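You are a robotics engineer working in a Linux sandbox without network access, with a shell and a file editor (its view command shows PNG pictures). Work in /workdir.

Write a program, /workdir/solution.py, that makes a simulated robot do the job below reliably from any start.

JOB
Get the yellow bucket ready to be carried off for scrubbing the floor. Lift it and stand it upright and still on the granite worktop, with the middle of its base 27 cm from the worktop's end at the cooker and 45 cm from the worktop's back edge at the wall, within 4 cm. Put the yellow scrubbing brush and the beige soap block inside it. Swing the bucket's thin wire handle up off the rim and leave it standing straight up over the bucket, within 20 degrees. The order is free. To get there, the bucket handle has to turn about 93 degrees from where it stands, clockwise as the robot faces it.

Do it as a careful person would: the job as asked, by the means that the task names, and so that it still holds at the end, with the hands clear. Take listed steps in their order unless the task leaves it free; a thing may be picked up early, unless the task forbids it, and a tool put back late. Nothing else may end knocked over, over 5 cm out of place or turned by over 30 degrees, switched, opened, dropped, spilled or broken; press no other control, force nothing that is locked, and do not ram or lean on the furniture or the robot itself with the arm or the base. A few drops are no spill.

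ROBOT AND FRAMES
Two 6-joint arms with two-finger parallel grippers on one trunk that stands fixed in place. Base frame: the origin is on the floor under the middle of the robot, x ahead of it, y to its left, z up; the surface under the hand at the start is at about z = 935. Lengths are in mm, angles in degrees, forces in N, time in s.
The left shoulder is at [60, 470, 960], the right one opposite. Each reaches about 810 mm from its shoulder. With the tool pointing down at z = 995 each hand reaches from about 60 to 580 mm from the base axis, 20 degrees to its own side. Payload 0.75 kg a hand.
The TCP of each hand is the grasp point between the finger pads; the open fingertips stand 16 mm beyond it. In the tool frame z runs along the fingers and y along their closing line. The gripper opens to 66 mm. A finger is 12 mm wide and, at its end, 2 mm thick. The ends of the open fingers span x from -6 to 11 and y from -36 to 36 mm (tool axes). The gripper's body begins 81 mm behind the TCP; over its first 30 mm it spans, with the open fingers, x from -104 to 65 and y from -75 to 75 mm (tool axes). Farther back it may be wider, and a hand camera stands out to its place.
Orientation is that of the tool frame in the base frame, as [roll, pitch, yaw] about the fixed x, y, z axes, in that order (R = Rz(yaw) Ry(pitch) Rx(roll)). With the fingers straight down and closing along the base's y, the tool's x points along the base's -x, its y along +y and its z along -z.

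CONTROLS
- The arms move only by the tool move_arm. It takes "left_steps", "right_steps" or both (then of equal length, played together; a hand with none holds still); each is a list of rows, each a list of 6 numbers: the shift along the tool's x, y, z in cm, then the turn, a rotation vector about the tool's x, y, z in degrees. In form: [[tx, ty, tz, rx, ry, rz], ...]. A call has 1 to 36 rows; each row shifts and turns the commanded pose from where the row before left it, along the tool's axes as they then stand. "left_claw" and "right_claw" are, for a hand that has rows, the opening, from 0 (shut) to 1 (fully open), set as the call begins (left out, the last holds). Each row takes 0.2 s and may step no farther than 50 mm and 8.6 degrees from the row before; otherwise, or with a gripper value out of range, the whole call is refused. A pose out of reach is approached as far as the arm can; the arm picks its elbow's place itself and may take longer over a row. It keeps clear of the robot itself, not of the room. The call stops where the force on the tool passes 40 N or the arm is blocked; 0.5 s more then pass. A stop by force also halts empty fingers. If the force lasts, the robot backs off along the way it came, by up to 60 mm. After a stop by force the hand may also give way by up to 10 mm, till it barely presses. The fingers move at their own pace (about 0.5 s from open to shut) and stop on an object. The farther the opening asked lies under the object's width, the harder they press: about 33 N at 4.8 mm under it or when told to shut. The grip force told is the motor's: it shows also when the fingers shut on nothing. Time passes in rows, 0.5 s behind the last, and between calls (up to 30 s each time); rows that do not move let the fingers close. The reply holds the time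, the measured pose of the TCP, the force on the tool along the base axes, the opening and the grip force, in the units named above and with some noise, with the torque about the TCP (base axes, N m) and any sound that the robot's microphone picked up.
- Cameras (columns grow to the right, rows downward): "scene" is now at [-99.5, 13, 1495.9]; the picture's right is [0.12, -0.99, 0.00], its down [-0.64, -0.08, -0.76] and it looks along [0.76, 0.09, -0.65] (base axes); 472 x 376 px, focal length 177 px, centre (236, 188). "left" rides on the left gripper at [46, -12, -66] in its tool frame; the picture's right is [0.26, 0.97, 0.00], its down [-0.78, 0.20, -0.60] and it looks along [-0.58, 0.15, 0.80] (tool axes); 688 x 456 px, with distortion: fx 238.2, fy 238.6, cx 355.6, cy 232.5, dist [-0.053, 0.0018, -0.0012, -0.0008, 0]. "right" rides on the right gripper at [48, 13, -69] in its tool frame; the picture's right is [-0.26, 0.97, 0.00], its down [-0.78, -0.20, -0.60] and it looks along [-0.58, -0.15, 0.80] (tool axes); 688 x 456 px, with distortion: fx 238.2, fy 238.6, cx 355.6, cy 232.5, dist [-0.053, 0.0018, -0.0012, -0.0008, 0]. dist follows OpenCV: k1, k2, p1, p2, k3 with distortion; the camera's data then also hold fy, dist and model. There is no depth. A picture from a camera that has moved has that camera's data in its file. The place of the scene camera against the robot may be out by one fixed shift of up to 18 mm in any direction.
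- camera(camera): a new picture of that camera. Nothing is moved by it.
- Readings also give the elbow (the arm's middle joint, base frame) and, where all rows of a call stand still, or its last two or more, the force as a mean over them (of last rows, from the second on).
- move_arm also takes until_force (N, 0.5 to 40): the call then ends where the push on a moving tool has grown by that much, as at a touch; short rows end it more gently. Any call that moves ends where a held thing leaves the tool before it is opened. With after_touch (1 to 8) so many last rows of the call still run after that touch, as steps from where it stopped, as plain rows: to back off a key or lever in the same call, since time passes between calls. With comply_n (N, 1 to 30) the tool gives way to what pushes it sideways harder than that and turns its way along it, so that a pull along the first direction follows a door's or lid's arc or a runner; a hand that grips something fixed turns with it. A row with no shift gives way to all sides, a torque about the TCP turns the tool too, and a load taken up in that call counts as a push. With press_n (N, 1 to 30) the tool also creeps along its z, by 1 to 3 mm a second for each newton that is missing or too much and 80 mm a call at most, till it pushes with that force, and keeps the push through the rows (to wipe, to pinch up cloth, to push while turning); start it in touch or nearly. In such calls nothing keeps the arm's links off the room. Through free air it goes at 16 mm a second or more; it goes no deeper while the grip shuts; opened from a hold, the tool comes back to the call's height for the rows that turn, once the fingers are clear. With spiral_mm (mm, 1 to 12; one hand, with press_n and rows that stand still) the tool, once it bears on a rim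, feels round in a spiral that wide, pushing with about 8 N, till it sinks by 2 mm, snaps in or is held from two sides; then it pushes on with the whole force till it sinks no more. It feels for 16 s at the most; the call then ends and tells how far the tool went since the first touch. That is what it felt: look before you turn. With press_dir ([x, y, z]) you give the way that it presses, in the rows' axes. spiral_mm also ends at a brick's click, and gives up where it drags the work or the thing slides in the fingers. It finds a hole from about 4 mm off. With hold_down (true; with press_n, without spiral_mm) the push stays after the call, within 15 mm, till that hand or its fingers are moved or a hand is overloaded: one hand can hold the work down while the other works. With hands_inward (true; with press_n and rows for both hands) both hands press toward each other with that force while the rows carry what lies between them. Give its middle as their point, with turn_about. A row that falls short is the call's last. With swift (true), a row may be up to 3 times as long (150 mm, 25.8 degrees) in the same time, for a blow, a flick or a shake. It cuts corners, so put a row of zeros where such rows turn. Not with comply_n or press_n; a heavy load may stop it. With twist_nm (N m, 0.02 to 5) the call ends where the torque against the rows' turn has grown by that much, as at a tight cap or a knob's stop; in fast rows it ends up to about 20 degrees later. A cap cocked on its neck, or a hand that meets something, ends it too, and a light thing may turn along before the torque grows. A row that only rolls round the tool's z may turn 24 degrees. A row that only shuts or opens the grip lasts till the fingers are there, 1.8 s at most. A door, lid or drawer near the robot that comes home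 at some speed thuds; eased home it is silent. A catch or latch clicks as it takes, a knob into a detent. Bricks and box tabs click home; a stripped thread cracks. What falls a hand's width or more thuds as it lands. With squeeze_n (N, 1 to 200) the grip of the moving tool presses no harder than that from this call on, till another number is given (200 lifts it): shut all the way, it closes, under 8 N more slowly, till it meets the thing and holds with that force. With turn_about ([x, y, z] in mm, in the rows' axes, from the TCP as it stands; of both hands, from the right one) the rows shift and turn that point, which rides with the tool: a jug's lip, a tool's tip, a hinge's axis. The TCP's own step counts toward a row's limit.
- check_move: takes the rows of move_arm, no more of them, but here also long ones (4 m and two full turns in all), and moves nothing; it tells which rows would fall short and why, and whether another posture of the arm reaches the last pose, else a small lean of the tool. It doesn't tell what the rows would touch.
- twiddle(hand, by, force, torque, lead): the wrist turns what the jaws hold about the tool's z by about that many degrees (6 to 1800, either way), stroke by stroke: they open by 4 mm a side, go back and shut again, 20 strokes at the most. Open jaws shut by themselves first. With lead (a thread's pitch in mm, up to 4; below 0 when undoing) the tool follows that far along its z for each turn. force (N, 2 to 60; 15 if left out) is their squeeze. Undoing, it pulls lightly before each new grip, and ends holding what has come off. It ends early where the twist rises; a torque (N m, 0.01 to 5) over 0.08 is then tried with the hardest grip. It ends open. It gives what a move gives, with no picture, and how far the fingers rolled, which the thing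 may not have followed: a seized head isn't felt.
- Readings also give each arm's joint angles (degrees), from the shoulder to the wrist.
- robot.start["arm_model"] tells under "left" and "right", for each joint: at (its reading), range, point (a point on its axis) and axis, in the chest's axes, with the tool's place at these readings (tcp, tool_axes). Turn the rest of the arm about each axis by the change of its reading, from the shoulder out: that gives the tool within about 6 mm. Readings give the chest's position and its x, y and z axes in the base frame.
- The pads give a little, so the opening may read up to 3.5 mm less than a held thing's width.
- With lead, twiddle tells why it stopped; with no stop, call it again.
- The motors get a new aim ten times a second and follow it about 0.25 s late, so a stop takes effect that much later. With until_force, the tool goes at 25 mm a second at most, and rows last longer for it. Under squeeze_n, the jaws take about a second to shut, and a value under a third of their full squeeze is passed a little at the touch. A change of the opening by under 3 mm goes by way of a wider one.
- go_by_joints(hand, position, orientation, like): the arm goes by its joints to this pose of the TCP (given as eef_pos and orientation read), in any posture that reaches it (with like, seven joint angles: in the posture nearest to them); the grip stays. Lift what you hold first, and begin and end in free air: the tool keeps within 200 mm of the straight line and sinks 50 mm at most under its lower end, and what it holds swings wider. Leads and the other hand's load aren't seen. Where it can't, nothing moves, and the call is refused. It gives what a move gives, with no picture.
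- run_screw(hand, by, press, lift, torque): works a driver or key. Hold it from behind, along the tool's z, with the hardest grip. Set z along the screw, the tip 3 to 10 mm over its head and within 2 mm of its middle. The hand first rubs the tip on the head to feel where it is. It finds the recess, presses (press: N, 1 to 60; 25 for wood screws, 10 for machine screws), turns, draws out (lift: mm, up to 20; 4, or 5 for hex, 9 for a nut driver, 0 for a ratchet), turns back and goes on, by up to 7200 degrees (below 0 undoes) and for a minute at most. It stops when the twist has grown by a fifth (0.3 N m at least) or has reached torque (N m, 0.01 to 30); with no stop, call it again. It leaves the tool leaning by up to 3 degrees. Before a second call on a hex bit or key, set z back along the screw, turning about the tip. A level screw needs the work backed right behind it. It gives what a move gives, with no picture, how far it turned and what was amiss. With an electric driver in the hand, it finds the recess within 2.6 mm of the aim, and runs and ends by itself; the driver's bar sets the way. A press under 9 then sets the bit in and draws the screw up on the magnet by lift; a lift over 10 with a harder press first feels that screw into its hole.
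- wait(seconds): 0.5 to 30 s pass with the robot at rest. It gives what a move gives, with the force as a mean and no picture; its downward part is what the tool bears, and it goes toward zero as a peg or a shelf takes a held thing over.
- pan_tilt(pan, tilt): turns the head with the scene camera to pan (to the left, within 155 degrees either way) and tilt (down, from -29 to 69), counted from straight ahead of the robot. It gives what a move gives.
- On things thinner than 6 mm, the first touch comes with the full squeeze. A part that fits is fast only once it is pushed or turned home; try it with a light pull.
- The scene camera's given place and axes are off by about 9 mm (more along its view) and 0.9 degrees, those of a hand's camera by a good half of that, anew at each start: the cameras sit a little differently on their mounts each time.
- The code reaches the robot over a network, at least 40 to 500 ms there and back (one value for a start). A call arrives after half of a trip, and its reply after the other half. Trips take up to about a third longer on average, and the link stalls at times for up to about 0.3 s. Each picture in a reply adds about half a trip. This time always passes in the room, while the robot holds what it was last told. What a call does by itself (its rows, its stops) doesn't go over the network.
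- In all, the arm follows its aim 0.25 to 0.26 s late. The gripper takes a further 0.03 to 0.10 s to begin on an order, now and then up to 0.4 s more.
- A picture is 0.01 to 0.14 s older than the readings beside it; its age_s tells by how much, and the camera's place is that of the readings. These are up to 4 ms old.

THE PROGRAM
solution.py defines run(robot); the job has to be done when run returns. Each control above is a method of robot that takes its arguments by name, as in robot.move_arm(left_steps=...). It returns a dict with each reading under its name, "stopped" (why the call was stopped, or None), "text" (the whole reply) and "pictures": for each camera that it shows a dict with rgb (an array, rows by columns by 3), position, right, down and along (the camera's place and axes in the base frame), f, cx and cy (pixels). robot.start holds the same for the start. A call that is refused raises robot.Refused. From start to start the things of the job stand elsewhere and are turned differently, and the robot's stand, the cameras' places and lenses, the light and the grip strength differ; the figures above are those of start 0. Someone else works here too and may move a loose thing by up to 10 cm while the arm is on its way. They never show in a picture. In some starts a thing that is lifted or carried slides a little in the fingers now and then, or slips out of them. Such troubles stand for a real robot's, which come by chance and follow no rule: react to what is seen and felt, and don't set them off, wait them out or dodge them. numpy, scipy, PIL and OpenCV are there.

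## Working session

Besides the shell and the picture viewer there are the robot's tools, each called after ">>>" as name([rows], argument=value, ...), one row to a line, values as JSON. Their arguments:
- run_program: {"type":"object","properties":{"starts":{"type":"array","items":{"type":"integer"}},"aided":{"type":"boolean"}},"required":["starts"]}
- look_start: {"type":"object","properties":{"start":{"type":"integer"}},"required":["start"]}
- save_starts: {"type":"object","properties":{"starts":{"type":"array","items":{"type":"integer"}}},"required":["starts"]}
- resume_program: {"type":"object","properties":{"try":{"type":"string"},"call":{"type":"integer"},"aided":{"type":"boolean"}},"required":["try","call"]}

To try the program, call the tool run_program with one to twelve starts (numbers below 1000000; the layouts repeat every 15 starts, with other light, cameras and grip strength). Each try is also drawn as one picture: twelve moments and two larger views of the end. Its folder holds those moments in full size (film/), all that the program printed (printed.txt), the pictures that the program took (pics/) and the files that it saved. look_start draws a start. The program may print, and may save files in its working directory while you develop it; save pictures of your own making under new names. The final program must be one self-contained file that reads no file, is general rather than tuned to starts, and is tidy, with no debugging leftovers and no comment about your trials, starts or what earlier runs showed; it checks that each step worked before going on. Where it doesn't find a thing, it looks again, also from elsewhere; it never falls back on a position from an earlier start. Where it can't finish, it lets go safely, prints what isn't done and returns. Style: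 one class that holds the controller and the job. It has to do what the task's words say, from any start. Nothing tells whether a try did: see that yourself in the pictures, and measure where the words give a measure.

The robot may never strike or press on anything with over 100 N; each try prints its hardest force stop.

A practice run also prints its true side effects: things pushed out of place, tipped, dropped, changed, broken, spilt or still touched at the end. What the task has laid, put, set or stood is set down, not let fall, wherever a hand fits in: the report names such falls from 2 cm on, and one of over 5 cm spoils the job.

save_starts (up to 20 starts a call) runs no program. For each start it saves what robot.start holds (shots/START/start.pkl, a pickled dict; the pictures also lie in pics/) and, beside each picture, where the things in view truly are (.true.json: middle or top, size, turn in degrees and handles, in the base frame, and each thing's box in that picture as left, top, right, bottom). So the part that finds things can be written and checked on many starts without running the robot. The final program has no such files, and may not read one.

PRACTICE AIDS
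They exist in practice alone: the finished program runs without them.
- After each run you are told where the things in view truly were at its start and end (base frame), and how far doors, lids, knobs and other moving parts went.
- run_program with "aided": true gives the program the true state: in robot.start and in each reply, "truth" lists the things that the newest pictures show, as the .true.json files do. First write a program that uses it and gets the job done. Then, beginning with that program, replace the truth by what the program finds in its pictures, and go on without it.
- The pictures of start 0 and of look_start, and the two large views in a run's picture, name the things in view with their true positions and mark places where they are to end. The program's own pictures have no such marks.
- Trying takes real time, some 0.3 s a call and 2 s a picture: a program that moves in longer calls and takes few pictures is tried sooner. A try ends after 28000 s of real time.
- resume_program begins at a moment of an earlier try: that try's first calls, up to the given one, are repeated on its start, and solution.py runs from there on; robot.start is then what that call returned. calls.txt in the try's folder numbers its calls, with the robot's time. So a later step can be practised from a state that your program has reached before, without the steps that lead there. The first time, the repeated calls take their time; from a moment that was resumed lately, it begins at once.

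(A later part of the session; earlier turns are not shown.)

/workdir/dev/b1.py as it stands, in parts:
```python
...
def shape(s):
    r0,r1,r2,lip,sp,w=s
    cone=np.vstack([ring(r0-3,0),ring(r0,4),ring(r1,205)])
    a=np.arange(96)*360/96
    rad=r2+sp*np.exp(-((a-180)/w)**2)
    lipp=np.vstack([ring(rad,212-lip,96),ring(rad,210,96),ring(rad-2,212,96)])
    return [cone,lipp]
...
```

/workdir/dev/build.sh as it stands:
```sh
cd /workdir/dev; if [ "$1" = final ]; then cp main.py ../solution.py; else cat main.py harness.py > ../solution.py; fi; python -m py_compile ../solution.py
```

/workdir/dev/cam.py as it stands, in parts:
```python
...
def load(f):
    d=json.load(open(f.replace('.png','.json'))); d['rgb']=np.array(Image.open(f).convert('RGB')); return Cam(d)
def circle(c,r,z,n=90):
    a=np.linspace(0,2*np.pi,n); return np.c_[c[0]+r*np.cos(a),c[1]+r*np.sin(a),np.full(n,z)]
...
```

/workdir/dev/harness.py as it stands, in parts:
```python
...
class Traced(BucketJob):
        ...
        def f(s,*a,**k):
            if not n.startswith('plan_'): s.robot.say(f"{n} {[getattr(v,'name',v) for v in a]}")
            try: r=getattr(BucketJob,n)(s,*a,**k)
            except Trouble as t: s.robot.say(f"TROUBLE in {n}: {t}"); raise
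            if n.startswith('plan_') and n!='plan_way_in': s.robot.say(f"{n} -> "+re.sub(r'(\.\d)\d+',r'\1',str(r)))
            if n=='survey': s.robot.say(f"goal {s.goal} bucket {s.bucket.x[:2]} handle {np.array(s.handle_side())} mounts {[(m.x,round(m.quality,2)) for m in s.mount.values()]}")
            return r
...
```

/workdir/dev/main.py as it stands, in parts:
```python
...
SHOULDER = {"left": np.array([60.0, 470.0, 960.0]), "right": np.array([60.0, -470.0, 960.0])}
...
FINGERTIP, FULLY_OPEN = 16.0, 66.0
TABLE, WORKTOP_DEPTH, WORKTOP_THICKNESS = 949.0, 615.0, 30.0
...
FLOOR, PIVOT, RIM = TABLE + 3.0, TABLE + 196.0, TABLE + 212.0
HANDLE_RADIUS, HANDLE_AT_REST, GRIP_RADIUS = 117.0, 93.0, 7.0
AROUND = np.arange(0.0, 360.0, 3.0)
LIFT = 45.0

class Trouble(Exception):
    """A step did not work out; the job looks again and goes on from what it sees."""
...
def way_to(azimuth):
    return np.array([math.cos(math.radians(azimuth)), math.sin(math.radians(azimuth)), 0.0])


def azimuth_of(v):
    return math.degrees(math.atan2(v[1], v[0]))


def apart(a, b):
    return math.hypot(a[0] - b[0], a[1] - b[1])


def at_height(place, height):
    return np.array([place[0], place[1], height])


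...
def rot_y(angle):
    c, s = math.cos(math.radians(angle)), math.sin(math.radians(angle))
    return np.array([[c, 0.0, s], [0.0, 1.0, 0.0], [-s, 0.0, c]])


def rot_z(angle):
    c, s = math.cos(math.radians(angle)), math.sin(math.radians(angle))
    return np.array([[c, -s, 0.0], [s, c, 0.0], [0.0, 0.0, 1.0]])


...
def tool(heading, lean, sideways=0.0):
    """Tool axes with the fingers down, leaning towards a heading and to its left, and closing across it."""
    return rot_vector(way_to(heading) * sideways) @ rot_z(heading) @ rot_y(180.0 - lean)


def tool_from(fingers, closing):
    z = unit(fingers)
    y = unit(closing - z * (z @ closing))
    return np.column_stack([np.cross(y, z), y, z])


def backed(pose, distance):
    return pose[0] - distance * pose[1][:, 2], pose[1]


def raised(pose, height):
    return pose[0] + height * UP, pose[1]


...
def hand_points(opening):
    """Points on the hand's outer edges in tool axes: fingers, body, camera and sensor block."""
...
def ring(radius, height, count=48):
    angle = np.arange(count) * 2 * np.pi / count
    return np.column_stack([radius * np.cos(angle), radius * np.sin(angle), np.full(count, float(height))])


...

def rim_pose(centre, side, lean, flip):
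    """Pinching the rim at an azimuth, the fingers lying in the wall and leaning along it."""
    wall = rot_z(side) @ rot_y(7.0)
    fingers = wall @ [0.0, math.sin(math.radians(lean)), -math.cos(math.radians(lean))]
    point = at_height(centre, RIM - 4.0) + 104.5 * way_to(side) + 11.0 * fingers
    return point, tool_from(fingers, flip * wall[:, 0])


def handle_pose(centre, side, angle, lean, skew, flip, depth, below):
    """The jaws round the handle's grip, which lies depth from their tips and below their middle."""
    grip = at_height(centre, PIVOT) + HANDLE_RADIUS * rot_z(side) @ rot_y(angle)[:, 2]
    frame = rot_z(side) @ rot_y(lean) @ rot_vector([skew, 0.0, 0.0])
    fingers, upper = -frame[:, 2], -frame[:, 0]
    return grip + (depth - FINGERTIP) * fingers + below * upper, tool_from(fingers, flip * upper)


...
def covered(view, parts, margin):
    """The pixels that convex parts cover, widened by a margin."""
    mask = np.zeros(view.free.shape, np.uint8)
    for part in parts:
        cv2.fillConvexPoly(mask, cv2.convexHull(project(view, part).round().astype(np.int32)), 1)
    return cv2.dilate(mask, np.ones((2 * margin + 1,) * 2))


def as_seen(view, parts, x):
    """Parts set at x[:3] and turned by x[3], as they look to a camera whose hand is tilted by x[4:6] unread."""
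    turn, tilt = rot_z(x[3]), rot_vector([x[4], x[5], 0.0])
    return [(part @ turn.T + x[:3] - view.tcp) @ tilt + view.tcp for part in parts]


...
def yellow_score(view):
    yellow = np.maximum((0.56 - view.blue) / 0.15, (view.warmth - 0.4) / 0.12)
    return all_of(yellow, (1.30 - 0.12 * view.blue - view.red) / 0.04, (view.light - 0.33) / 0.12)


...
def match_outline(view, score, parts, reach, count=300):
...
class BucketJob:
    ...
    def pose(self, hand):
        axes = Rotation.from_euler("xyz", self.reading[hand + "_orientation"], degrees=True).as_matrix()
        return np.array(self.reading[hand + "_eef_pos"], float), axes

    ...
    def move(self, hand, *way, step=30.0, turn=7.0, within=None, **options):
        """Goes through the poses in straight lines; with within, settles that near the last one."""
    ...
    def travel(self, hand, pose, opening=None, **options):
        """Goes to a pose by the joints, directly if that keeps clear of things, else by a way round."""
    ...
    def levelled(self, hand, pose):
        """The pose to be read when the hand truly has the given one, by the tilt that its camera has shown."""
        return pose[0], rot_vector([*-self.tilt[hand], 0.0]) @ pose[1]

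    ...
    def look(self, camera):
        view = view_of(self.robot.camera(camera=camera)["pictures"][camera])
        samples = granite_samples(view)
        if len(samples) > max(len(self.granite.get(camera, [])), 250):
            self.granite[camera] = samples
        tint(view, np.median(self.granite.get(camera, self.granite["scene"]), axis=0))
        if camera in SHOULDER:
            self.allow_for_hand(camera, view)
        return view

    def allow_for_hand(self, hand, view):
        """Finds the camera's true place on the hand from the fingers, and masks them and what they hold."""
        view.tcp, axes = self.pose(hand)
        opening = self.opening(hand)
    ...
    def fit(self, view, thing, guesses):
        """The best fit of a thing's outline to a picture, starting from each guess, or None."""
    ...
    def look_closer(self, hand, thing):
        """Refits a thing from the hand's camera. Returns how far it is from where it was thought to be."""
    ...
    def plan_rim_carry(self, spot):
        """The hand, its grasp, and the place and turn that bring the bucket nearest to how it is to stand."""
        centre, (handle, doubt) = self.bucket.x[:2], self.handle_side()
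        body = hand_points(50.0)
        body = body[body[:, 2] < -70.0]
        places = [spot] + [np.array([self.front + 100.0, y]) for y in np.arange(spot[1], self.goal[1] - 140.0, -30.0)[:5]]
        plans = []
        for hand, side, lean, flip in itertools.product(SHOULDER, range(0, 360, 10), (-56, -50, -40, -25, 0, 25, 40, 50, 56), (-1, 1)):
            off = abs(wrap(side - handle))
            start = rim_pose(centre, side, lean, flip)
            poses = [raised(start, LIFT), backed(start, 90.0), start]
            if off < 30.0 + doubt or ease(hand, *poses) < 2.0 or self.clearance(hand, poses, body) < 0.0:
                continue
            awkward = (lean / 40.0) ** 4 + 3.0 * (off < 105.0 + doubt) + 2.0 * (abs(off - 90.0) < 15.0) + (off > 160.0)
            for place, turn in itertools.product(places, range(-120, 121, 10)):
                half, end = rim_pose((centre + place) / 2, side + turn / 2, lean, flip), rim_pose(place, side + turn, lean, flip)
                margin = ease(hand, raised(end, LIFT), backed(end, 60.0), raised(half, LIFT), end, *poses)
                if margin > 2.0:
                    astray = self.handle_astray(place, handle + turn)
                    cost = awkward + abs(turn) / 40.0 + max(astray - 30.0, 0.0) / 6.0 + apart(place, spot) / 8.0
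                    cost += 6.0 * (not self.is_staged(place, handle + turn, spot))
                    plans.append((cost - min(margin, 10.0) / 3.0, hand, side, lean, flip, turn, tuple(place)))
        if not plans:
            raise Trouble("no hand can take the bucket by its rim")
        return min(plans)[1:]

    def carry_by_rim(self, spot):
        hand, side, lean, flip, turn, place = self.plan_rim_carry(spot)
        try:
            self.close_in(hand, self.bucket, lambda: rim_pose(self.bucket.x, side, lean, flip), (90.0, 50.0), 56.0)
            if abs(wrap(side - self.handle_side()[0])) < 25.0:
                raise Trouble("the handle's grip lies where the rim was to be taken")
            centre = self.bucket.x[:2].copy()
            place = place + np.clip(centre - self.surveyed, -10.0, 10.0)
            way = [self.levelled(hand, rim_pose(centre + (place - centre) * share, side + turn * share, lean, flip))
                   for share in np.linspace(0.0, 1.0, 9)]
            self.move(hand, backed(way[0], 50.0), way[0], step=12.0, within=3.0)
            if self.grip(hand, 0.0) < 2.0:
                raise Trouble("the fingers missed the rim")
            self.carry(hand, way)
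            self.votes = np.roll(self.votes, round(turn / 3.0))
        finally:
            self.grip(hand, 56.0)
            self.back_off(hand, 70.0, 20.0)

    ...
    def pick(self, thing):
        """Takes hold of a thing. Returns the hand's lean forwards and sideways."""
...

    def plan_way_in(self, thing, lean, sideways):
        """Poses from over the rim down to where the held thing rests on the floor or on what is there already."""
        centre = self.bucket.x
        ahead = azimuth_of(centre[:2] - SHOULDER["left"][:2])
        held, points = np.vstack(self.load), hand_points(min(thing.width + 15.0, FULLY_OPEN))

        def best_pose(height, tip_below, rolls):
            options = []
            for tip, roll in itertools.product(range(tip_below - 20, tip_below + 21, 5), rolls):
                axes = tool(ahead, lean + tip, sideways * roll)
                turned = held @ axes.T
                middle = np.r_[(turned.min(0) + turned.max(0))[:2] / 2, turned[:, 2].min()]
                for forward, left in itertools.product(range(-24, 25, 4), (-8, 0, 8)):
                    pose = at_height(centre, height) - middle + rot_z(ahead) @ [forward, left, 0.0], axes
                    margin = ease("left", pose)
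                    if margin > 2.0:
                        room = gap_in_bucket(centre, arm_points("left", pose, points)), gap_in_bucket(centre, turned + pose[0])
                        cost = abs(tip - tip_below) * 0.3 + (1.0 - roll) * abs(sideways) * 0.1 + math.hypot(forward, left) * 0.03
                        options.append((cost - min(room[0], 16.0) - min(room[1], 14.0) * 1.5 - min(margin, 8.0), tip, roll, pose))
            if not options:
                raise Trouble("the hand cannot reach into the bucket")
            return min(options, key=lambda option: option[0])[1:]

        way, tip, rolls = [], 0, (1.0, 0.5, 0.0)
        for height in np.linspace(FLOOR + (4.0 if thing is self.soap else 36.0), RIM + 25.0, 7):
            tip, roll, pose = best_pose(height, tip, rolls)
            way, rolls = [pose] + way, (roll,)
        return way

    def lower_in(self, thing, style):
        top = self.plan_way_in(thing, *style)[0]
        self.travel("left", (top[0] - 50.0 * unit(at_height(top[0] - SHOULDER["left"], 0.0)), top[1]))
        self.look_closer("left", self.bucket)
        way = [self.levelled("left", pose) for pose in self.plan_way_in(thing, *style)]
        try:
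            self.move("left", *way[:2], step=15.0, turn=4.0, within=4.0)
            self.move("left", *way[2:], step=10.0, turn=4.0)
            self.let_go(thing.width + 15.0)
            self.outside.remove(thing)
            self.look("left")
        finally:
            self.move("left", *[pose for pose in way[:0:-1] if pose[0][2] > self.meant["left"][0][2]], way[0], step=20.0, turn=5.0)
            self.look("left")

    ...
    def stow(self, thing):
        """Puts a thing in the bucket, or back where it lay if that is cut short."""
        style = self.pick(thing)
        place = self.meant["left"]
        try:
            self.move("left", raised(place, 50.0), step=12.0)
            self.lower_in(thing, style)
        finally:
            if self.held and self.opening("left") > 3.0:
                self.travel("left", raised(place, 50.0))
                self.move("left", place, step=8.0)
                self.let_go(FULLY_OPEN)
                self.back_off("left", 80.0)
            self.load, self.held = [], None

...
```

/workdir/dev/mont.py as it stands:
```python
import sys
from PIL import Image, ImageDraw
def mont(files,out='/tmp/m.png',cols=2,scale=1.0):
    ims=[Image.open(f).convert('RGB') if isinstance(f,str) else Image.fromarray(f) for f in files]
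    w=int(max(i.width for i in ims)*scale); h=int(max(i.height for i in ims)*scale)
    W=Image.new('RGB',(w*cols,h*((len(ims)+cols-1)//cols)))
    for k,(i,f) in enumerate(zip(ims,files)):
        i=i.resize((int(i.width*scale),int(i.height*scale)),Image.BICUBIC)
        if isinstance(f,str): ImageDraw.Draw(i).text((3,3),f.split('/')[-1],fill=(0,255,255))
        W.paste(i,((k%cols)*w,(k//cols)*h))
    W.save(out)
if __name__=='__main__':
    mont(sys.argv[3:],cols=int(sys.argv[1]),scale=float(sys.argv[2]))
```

View /tmp/m.png

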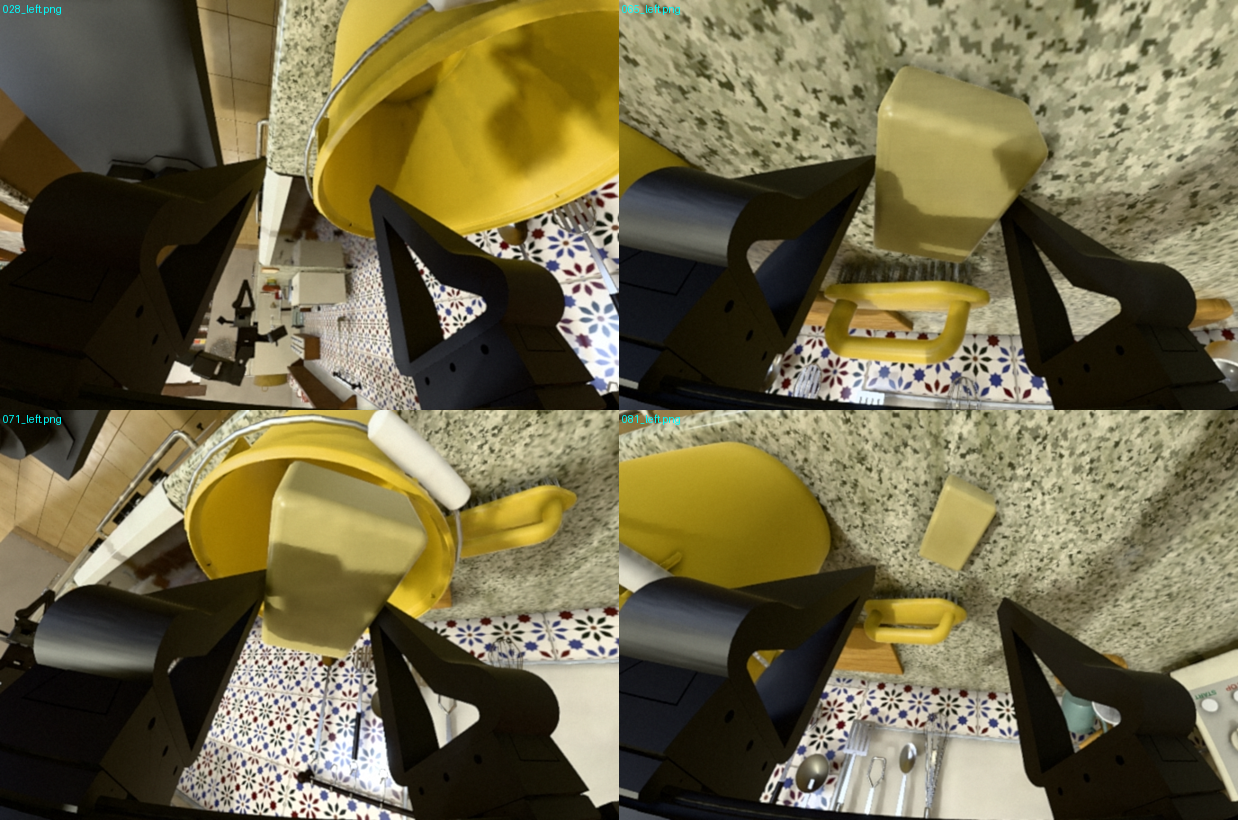

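```bash
cd /workdir/dev && python - <<'EOF'
s=open('main.py').read()
a=s.index('def rim_pose'); b=s.index('def handle_pose')
s=s[:a]+'''def rim_pose(centre, side, lean, flip, droop=0.0):
    """Pinching the rim at an azimuth, the fingers lying in the wall and leaning along it, or making up for a droop."""
    wall = rot_z(side) @ rot_y(7.0 + droop)
    fingers = wall @ [0.0, math.sin(math.radians(lean)), -math.cos(math.radians(lean))]
    point = at_height(centre, RIM - 4.0) + 104.5 * way_to(side) + 15.0 * fingers
    return point, tool_from(fingers, flip * wall[:, 0])


'''+s[b:]
s=s.replace("LIFT = 45.0","LIFT, DROOP = 35.0, 8.0")
s=s.replace("poses = [raised(start, LIFT), backed(start, 90.0), start]","poses = [raised(rim_pose(centre, side, lean, flip, DROOP), LIFT), backed(start, 90.0), start]")
s=s.replace("half, end = rim_pose((centre + place) / 2, side + turn / 2, lean, flip), rim_pose(place, side + turn, lean, flip)","half, end = (rim_pose(centre + (place - centre) * share, side + turn * share, lean, flip, DROOP) for share in (0.5, 1))")
s=s.replace('''            way = [self.levelled(hand, rim_pose(centre + (place - centre) * share, side + turn * share, lean, flip))
                   for share in np.linspace(0.0, 1.0, 9)]
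            self.move(hand, backed(way[0], 50.0), way[0], step=12.0, within=3.0)
''','''            way = [self.levelled(hand, rim_pose(centre + (place - centre) * share, side + turn * share, lean, flip, DROOP))
                   for share in np.linspace(0.0, 1.0, 9)]
            grasp = self.levelled(hand, rim_pose(centre, side, lean, flip))
            self.move(hand, backed(grasp, 50.0), grasp, step=12.0, within=3.0)
''')
a=s.index('    def plan_way_in'); b=s.index('        held, points = np.vstack(self.load)')
s=s[:a]+'''    def plan_way_in(self, thing, lean, sideways):
        """Poses from over the rim down to where the held thing rests on the floor or on what is there already."""
        centre = self.bucket.x
        ahead = azimuth_of(centre[:2] - SHOULDER["left"][:2])
'''+s[b:]
a=s.index('    def lower_in'); b=s.index('        try:\n            self.move("left", *way[:2]')
s=s[:a]+'''    def look_into_bucket(self):
        ahead = azimuth_of(self.bucket.x[:2] - SHOULDER["left"][:2])
        self.travel("left", (at_height(self.bucket.x, RIM + 60.0) - 60.0 * way_to(ahead), tool(ahead, 30.0)), FULLY_OPEN)
        self.look_closer("left", self.bucket)

    def check_bucket(self):
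        """Makes sure from the head that the bucket still stands where it was surveyed."""
        found = self.fit(self.look("scene"), self.bucket, [np.r_[self.surveyed, TABLE, self.bucket.x[3], 0.0, 0.0]])
        if found is None or apart(found.x, self.surveyed) > 12.0:
            raise Trouble("the bucket has been moved")

    def lower_in(self, thing, style):
        way = [self.levelled("left", pose) for pose in self.plan_way_in(thing, *style)]
        self.travel("left", way[0])
        self.check_bucket()
'''+s[b:]
s=s.replace('''        style = self.pick(thing)
        place = self.meant["left"]
''','''        self.look_into_bucket()
        tilt = self.tilt["left"]
        style = self.pick(thing)
        place, self.tilt["left"] = self.meant["left"], tilt
''')
s=s.replace('''            self.allow_for_hand(camera, view)
        return view
''','''            self.allow_for_hand(camera, view)
        else:
            points = np.vstack([hand_points(FULLY_OPEN), *self.load])
            view.free -= covered(view, [points @ axes.T + position for position, axes in self.meant.values()], 3)
        return view
''')
open('main.py','w').write(s)
EOF
bash build.sh
```

```text
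(no output)
```

>>> run_program(starts=[0], aided=true)

```text
start 0: the program ran to its end; ended at 238 s after 124 calls; force stops 0; side effects: none; picture: runs/011_start0/film.png
truly, at the start (base frame, mm): bucket middle [470.0, -140.0, 1055.0], turned 180.0 degrees; far worktop top [510.0, 170.0, 949.0], turned -90.0 degrees; scrubbing brush middle [575.0, 287.0, 991.0], turned 91.0 degrees; soap block middle [439.0, 344.0, 968.0], turned -25.0 degrees; bucket handle middle [470.0, -34.0, 1139.0], turned to 93.0 degrees (shut 93.0, open -93.0); front left burner knob middle [318.0, -473.0, 832.0], turned to 0.0 degrees (shut 0.0, open 180.0); back left burner knob middle [318.0, -545.0, 832.0], turned to 0.0 degrees (shut 0.0, open 180.0); oven dial middle [318.0, -340.0, 832.0], turned to 0.0 degrees (shut 0.0, open 240.0); middle burner knob middle [318.0, -618.0, 832.0], turned to 0.0 degrees (shut 0.0, open 180.0); cooker glass lid middle [542.0, -675.0, 940.0], turned to -0.0 degrees (shut 0.0, open 90.0); oven light button middle [323.0, -750.0, 850.0], slid to -0.0 (shut 0.0, open 3.0)
truly, at the end (base frame, mm): bucket middle [489.0, 47.0, 1055.0], turned -139.0 degrees; far worktop top [510.0, 170.0, 949.0], turned -90.0 degrees; scrubbing brush middle [487.0, 55.0, 1032.0], turned 160.0 degrees; bucket handle middle [497.0, 38.0, 1251.0], turned to -6.3 degrees (shut 93.0, open -93.0); front left burner knob middle [318.0, -473.0, 832.0], turned to 0.0 degrees (shut 0.0, open 180.0); back left burner knob middle [318.0, -545.0, 832.0], turned to 0.0 degrees (shut 0.0, open 180.0); oven dial middle [318.0, -340.0, 832.0], turned to 0.0 degrees (shut 0.0, open 240.0); middle burner knob middle [318.0, -618.0, 832.0], turned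 to 0.0 degrees (shut 0.0, open 180.0); cooker glass lid middle [542.0, -675.0, 940.0], turned to -0.0 degrees (shut 0.0, open 90.0); oven light button middle [323.0, -750.0, 850.0], slid to -0.0 (shut 0.0, open 3.0)
truly, parts that move: bucket handle turns from 93 (shut) to -93 (open) degrees: 93 at the start, -9.7 to 93 on the way, -6.3 at the end; front left burner knob turns from 0 (shut) to 180 (open) degrees: 0 at the start, 0 to 0 on the way, 0 at the end; back left burner knob turns from 0 (shut) to 180 (open) degrees: 0 at the start, 0 to 0 on the way, 0 at the end; oven dial turns from 0 (shut) to 240 (open) degrees: 0 at the start, 0 to 0 on the way, 0 at the end; middle burner knob turns from 0 (shut) to 180 (open) degrees: 0 at the start, 0 to 0 on the way, 0 at the end; cooker glass lid turns from 0 (shut) to 90 (open) degrees: -0 at the start, -0 to -0 on the way, -0 at the end; oven light button slides from 0 (shut) to 3 (open) mm: -0 at the start, -0 to -0 on the way, -0 at the end; top green drawer slides from 0 (shut) to 390 (open) mm: 0 at the start, 0 to 0 on the way, 0 at the end
 B[489,47,1055]y-139t0 S[487,54,971]y-25t0 R[487,55,1032]y160t0 H-6
```

```bash
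cd /workdir/runs/011_start0 && cp ../../dev/main.py ../../dev/main_v2.py; cut -c1-150 trace.txt | grep -v "scene q" | sed -n '4,200p' | grep -v "^#[0-9]* [lr][0-9]* .*w=[0-9.]* $"; ls pics | grep left.png | tr '\n' ' '
```

```text
#3 plan_rim_carry -> ('right', 240, 50, 1, 30, ((421.9), (87.0)))
#4 r36 [272 -74 1297] e=[-84 126 92] w=56.1 B[470,-140,1055]y180t0 S[439,344,968]y-25t0 R[575,287,991]y91t0 H93
#6 fit bucket hand q0.66 err=[-7 0 -1] yaw -1 tilt [-1 -2]
#6 fit bucket hand q0.67 err=[-7 0 -1] yaw -2 tilt [-1 -2]
#9 fit bucket hand q0.71 err=[-5 -1 -3] yaw -1 tilt [-1 -2]
#9 fit bucket hand q0.71 err=[-5 -1 -3] yaw -1 tilt [-1 -2]
#11 r4 [424 -238 1148] e=[0 -2 0] w=6.5 B[482,-148,1055]y172t0
#12 r4 [425 -235 1180] e=[1 0 -3] w=6.1 B[471,-158,1073]y174t8
#13 r17 [438 -25 1179] e=[1 -2 -3] w=6.1 B[440,64,1071]y-156t8
#14 r6 [438 -25 1151] e=[0 -1 3] w=6.1 B[442,78,1056]y-157t1
#15 r4 [438 -25 1146] e=[1 -1 -1] w=56.3 B[443,76,1055]y-156t0
#18 survey []
#19 goal [487 59] bucket [436 77] handle [115 8] mounts [(([7., -2., -13]), (0.65)), (([3., -3., -3]), (0.51))]
#19 stow ['soap']
#21 fit bucket hand q0.66 err=[2 0 4] yaw 0 tilt [-0 1]
#21 fit bucket hand q0.67 err=[2 0 4] yaw 0 tilt [-0 1]
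#23 fit soap hand q0.97 err=[7 3 -3] yaw -3 tilt [-1 0]
#23 plan_pick -> ((331.9), 15, 0)
#25 fit soap hand q0.96 err=[5 -1 -2] yaw -3 tilt [-2 -0]
#27 fit soap hand q0.96 err=[4 -2 -2] yaw -4 tilt [-2 1]
#29 fit soap hand q0.91 err=[3 -1 -2] yaw -3 tilt [-2 1]
#30 l4 [441 344 977] e=[0 0 -1] w=51.9 S[439,345,968]y-25t0
#31 l5 [442 343 1025] e=[1 -0 -3] w=51.9 S[440,344,1016]y-26t0
#32 l30 [424 98 1225] e=[0 -0 -3] w=51.9 S[425,98,1216]y-44t20
#34 l4 [432 87 1184] e=[-1 -1 -3] w=51.9 S[433,88,1176]y-44t15
#35 l23 [443 78 985] e=[-0 1 -2] w=51.9 S[443,82,976]y-43t1
#36 l4 [444 80 985] e=[1 2 -2] w=65.9 S[443,82,971]y-43t0
#40 survey []
#41 goal [487 59] bucket [436 77] handle [114 4] mounts [(([7., -2., -13]), (0.65)), (([3., -3., -3]), (0.51))]
#41 carry_by_rim [([422., 109])]
#41 plan_rim_carry -> ('left', 240, 50, 1, 0, ((421.9), (109.0)))
#44 fit bucket hand q0.86 err=[-6 -6 8] yaw -3 tilt [-1 3]
#46 fit bucket hand q0.79 err=[-4 -8 5] yaw -3 tilt [-1 3]
#51 l4 [397 -27 1152] e=[-0 -0 5] w=8.2 B[444,72,1055]y-158t0 S[444,78,971]y-44t0
#52 l4 [397 -29 1175] e=[-1 -3 -8] w=5.7 B[448,58,1069]y-161t5 S[448,57,985]y-47t5
#53 l9 [382 1 1172] e=[-1 -4 -10] w=5.7 B[432,90,1066]y-161t5 S[431,90,982]y-47t5
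#54 l6 [378 6 1161] e=[-6 0 13] w=5.7 B[436,97,1061]y-162t4 S[440,100,977]y-48t4
#55 l4 [380 7 1155] e=[-3 2 7] w=56.1 B[442,91,1055]y-163t0 S[442,99,971]y-49t0
#58 survey []
#59 goal [487 59] bucket [434 92] handle [111 4] mounts [(([7., -2., -13]), (0.65)), (([3., -3., -3]), (0.51))]
#59 stow ['brush']
#61 fit bucket hand q0.69 err=[2 1 3] yaw 2 tilt [-0 1]
#61 fit bucket hand q0.69 err=[2 1 3] yaw 2 tilt [-0 1]
#63 fit brush hand q0.88 err=[-2 -6 -2] yaw 0 tilt [-3 3]
#63 plan_pick -> ((271.1), 15, 10)
#65 fit brush hand q0.77 err=[-6 -7 -0] yaw -1 tilt [-4 4]
#68 fit brush hand q0.59 err=[-3 -4 -0] yaw -0 tilt [-3 4]
#68 fit brush hand q0.62 err=[-2 -2 0] yaw -0 tilt [-2 3]
#71 fit brush hand q0.59 err=[-2 -4 -2] yaw -1 tilt [-3 3]
#71 fit brush hand q0.59 err=[-2 -4 -2] yaw -1 tilt [-3 3]
#72 l4 [572 286 1022] e=[-0 -1 -3] w=23.5 R[573,287,991]y92t0
#73 l5 [572 285 1073] e=[-0 -2 -2] w=23.5 R[573,285,1042]y91t0
#74 l19 [420 123 1286] e=[1 -1 -2] w=23.5 R[429,109,1257]y133t30
#76 l4 [417 124 1248] e=[0 -2 -1] w=23.5 R[422,115,1217]y134t21
#77 l20 [451 101 1072] e=[0 -0 0] w=23.5 R[447,102,1039]y137t9
#78 l4 [451 102 1072] e=[-0 0 0] w=42.4 R[445,101,1032]y137t0
#82 survey []
#83 goal [487 59] bucket [435 91] handle [109 3] mounts [(([7., -2., -13]), (0.65)), (([3., -3., -3]), (0.51))]
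#83 carry_by_rim [([422., 134])]
#83 plan_rim_carry -> ('left', 220, 40, -1, 0, ((421.9), (134.0)))
#85 fit bucket hand q0.72 err=[1 -8 4] yaw 2 tilt [-2 2]
#85 fit bucket hand q0.72 err=[1 -8 4] yaw 2 tilt [-2 2]
#88 fit bucket hand q0.83 err=[0 -8 2] yaw 2 tilt [-2 3]
#92 l4 [371 13 1145] e=[2 3 -0] w=4.0 B[444,91,1056]y-165t1 R[447,100,1033]y135t1
#93 l4 [369 8 1170] e=[-2 -2 -11] w=3.8 B[443,89,1084]y-164t2 R[447,99,1061]y136t2
#94 l9 [357 49 1167] e=[-1 -4 -14] w=3.8 B[430,130,1080]y-164t2 R[434,140,1057]y136t2
#95 l6 [355 54 1144] e=[-3 1 -2] w=4.0 B[428,135,1056]y-164t1 R[432,144,1033]y136t1
#96 l4 [356 55 1145] e=[-1 2 -1] w=56.1 B[429,134,1055]y-164t0 R[432,144,1032]y136t0
#98 survey []
#99 goal [487 59] bucket [422 133] handle [109 3] mounts [(([7., -2., -13]), (0.65)), (([3., -3., -3]), (0.51))]
#99 raise_handle []
#99 plan_swing -> (0, -1)
#101 fit bucket hand q0.76 err=[-4 3 -6] yaw 3 tilt [-2 2]
#103 fit bucket hand q0.71 err=[-5 2 -7] yaw 1 tilt [-2 2]
#103 fit bucket hand q0.71 err=[-5 2 -7] yaw 2 tilt [-2 2]
#106 l20 [397 220 1218] e=[-0 -0 -3] w=65.9 R[432,143,1032]y136t0 H62
#108 l3 [398 219 1206] e=[0 -1 -0] w=65.9 H68
#110 l27 [428 127 1284] e=[1 -2 -3] w=65.9 H-3
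#111 l2 [428 129 1284] e=[1 1 -2] w=65.9 H-2
#113 l5 [425 135 1263] e=[0 0 2] w=65.9 B[428,132,1055]y-164t0 S[429,140,971]y-50t0 R[431,141,1032]y136t0
#115 l4 [426 136 1260] e=[1 1 -1] w=15.3 B[427,128,1058]y-164t2 S[427,133,974]y-50t2 R[429,137,1034]y136t2 H-4
#116 l4 [428 134 1288] e=[3 -0 -8] w=15.3 B[425,128,1085]y-164t2 S[425,133,1001]y-50t2 R[428,136,1062]y136t2 H-5
#117 l8 [492 59 1282] e=[2 -2 -14] w=15.3 B[491,52,1074]y-136t4 S[489,53,990]y-22t4 R[490,60,1050]y164t4 H-10
#118 l6 [486 63 1268] e=[-3 2 6] w=15.3 B[491,52,1059]y-138t3 S[487,55,975]y-24t3 R[489,60,1036]y162t3 H-3
#119 l4 [487 64 1267] e=[-2 3 6] w=50.4 B[489,47,1055]y-139t0 S[487,54,971]y-25t0 R[487,55,1032]y160t0 H-6
#123 survey []
#124 goal [487 59] bucket [480 50] handle [108 2] mounts [(([7., -2., -13]), (0.65)), (([3., -3., -3]), (0.51))]
000_left.png 002_left.png 026_left.png 029_left.png 031_left.png 033_left.png 035_left.png 046_left.png 049_left.png 055_left.png 058_left.png 076_left.png 079_left.png 081_left.png 084_left.png 088_left.png 097_left.png 100_left.png 104_left.png 108_left.png 123_left.png 125_left.png 127_left.png 130_left.png 136_left.png 138_left.png 144_left.png 147_left.png 
```

View /workdir/runs/011_start0/film.png

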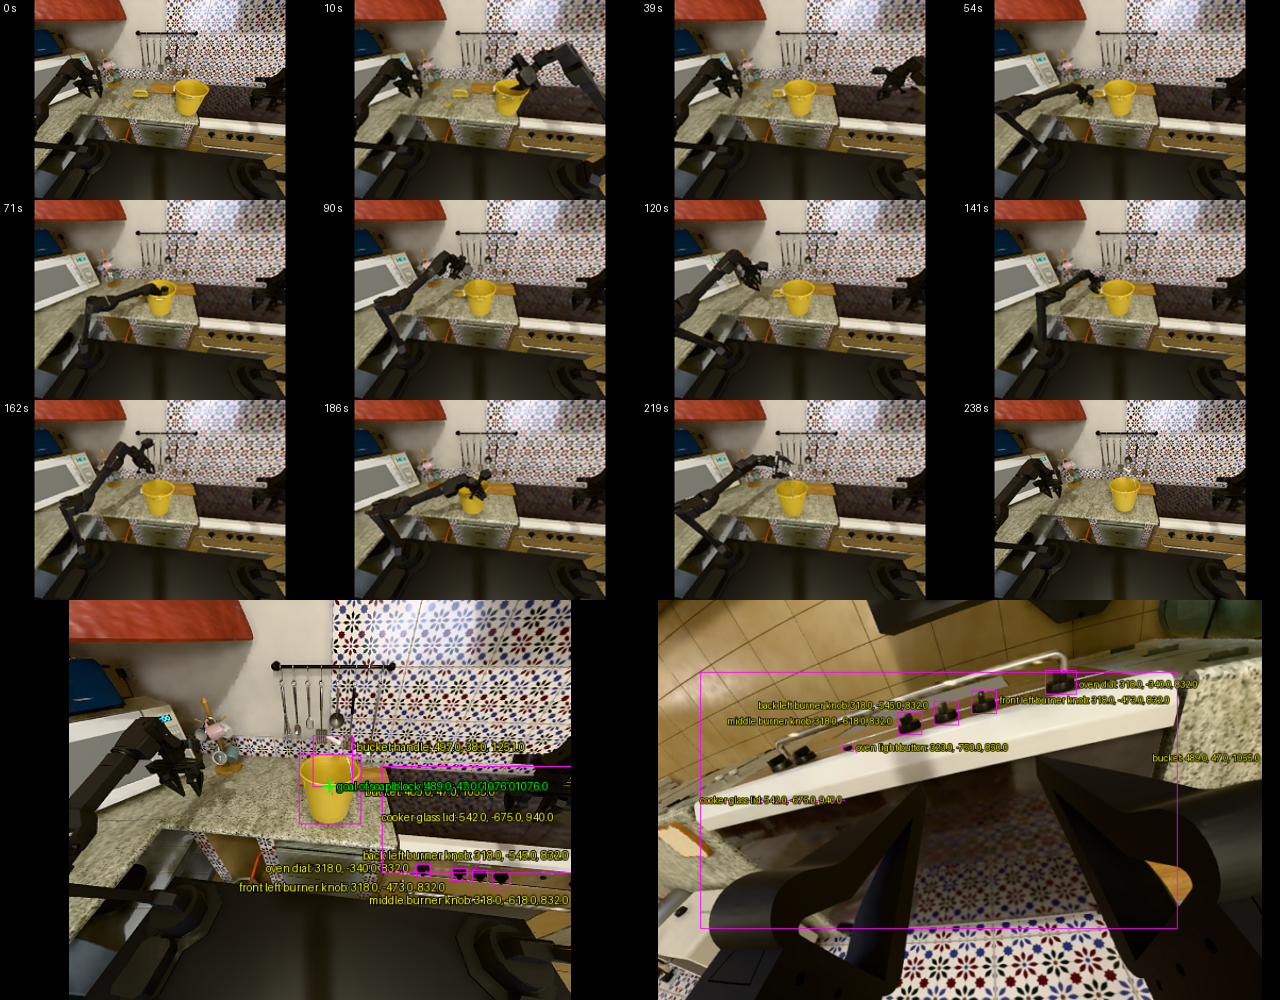

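```bash
cd /workdir/dev; python mont.py 3 0.66 ../runs/011_start0/pics/{046_left,049_left,100_left,123_left,125_left,127_left,136_left,144_left,147_left}.png
```

```text
(no output)
```

View /tmp/m.png

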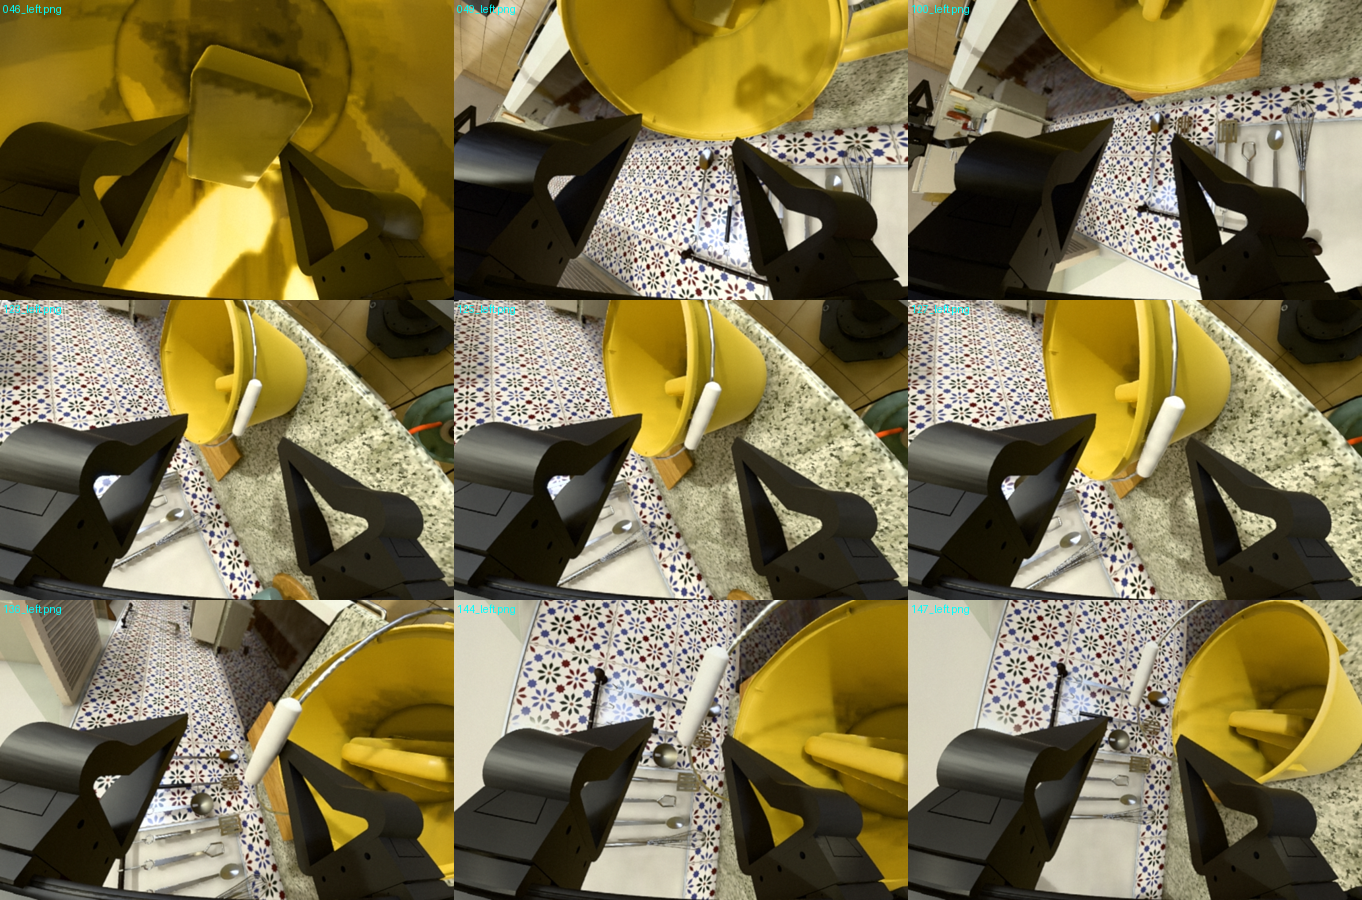

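```bash
cd /workdir/dev; cat > dv2.py <<'EOF'
exec(open('/workdir/dev/main.py').read())
import pickle, json, sys, glob
from PIL import Image
from mont import mont
np.set_printoptions(precision=1, suppress=True, linewidth=200)
def overlay(view,parts,score=None,k=1,reach=4,im=None):
    if im is None: im=cv2.resize(view.rgb.astype(np.uint8),None,fx=k,fy=k,interpolation=cv2.INTER_CUBIC)
    m=match_outline(view,score if score is not None else np.zeros(view.rgb.shape[:2],np.float32),parts,reach,200)
    for p,o,s in zip(m.pixels,m.offset,m.seen):
        if np.abs(p).max()<3000: cv2.circle(im,tuple((((p+.5)*k-.5)*8).astype(int)),7,(0,0,255) if abs(o)<2.5 else (255,0,0) if s else (0,255,255),-1,cv2.LINE_AA,3)
    return im
class Fake:
    def __init__(s,start): s.start=start
    def camera(s,camera): return s.rep
def views(run):
    """yields call number, camera, view, truth, job, fits made on it"""
    d=glob.glob(f'/workdir/runs/{run}*')[0]
    L=pickle.load(open(d+'/log.pkl','rb')); F=pickle.load(open(d+'/fits.pkl','rb')); T={}
    j=BucketJob(Fake(L[0][2]))
    for n,(name,k,rep) in enumerate(L):
        if 'left_eef_pos' in rep: j.reading=rep; j.meant={h:j.pose(h) for h in SHOULDER}
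        for t in rep.get('truth') or []: T[t['name']]=t
        if name=='camera':
            j.robot.rep=rep; yield n,k['camera'],j.look(k['camera']),dict(T),j,{f[1]:f[2] for f in F if f[0]==n}
def grip_parts_at(angle):
    c=np.vstack([ring(r,z,16) for r,z in ((5.5,-30),(7,-28.5),(7,28.5),(5.5,30))])[:,[0,2,1]]
    return [(c+[0,0,HANDLE_RADIUS])@rot_y(angle).T+[0,0,PIVOT-TABLE]]
EOF
cat > h1.py <<'EOF'
exec(open('dv2.py').read())
ims=[]; x=None; sc=[]
for n,c,v,T,j,F in views('011'):
    if c=='scene': sc.append((n,v,F,T))
    if n>99 and c=='left':
        x=F.get('bucket',x); a=T['bucket handle']['now']
        im=overlay(v,as_seen(v,j.bucket.parts,x),yellow_score(v)*v.free); im=overlay(v,as_seen(v,grip_parts_at(a),x),im=im)
        print(n,x,a); ims.append(im[0:330,180:620])
n,v,F,T=sc[-1]; d=np.min([np.abs(cv2.GaussianBlur(v.rgb-s[1].rgb,(0,0),0.7)).mean(2) for s in sc[:-1]],axis=0)
cut=lambda im:cv2.resize(im[90:200,180:326],None,fx=3,fy=3,interpolation=cv2.INTER_NEAREST)
mont(ims[:6]+[cut(sc[-2][1].rgb.astype(np.uint8)),cut(v.rgb.astype(np.uint8)),cut(np.dstack([np.clip(d*4,0,255).astype(np.uint8)]*3))],cols=3)
EOF
python h1.py
```

```text
101 [424.6 137.3 942.5 108.8  -1.9   2.1] 93.0
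103 [424.5 136.3 942.1 107.8  -1.9   2.2] 93.0
105 [424.5 136.3 942.1 107.8  -1.9   2.2] 93.0
107 [424.5 136.3 942.1 107.8  -1.9   2.2] 62.3
112 [424.5 136.3 942.1 107.8  -1.9   2.2] -2.0
114 [424.5 136.3 942.1 107.8  -1.9   2.2] -2.3
120 [424.5 136.3 942.1 107.8  -1.9   2.2] -6.3
122 [424.5 136.3 942.1 107.8  -1.9   2.2] -6.3
```

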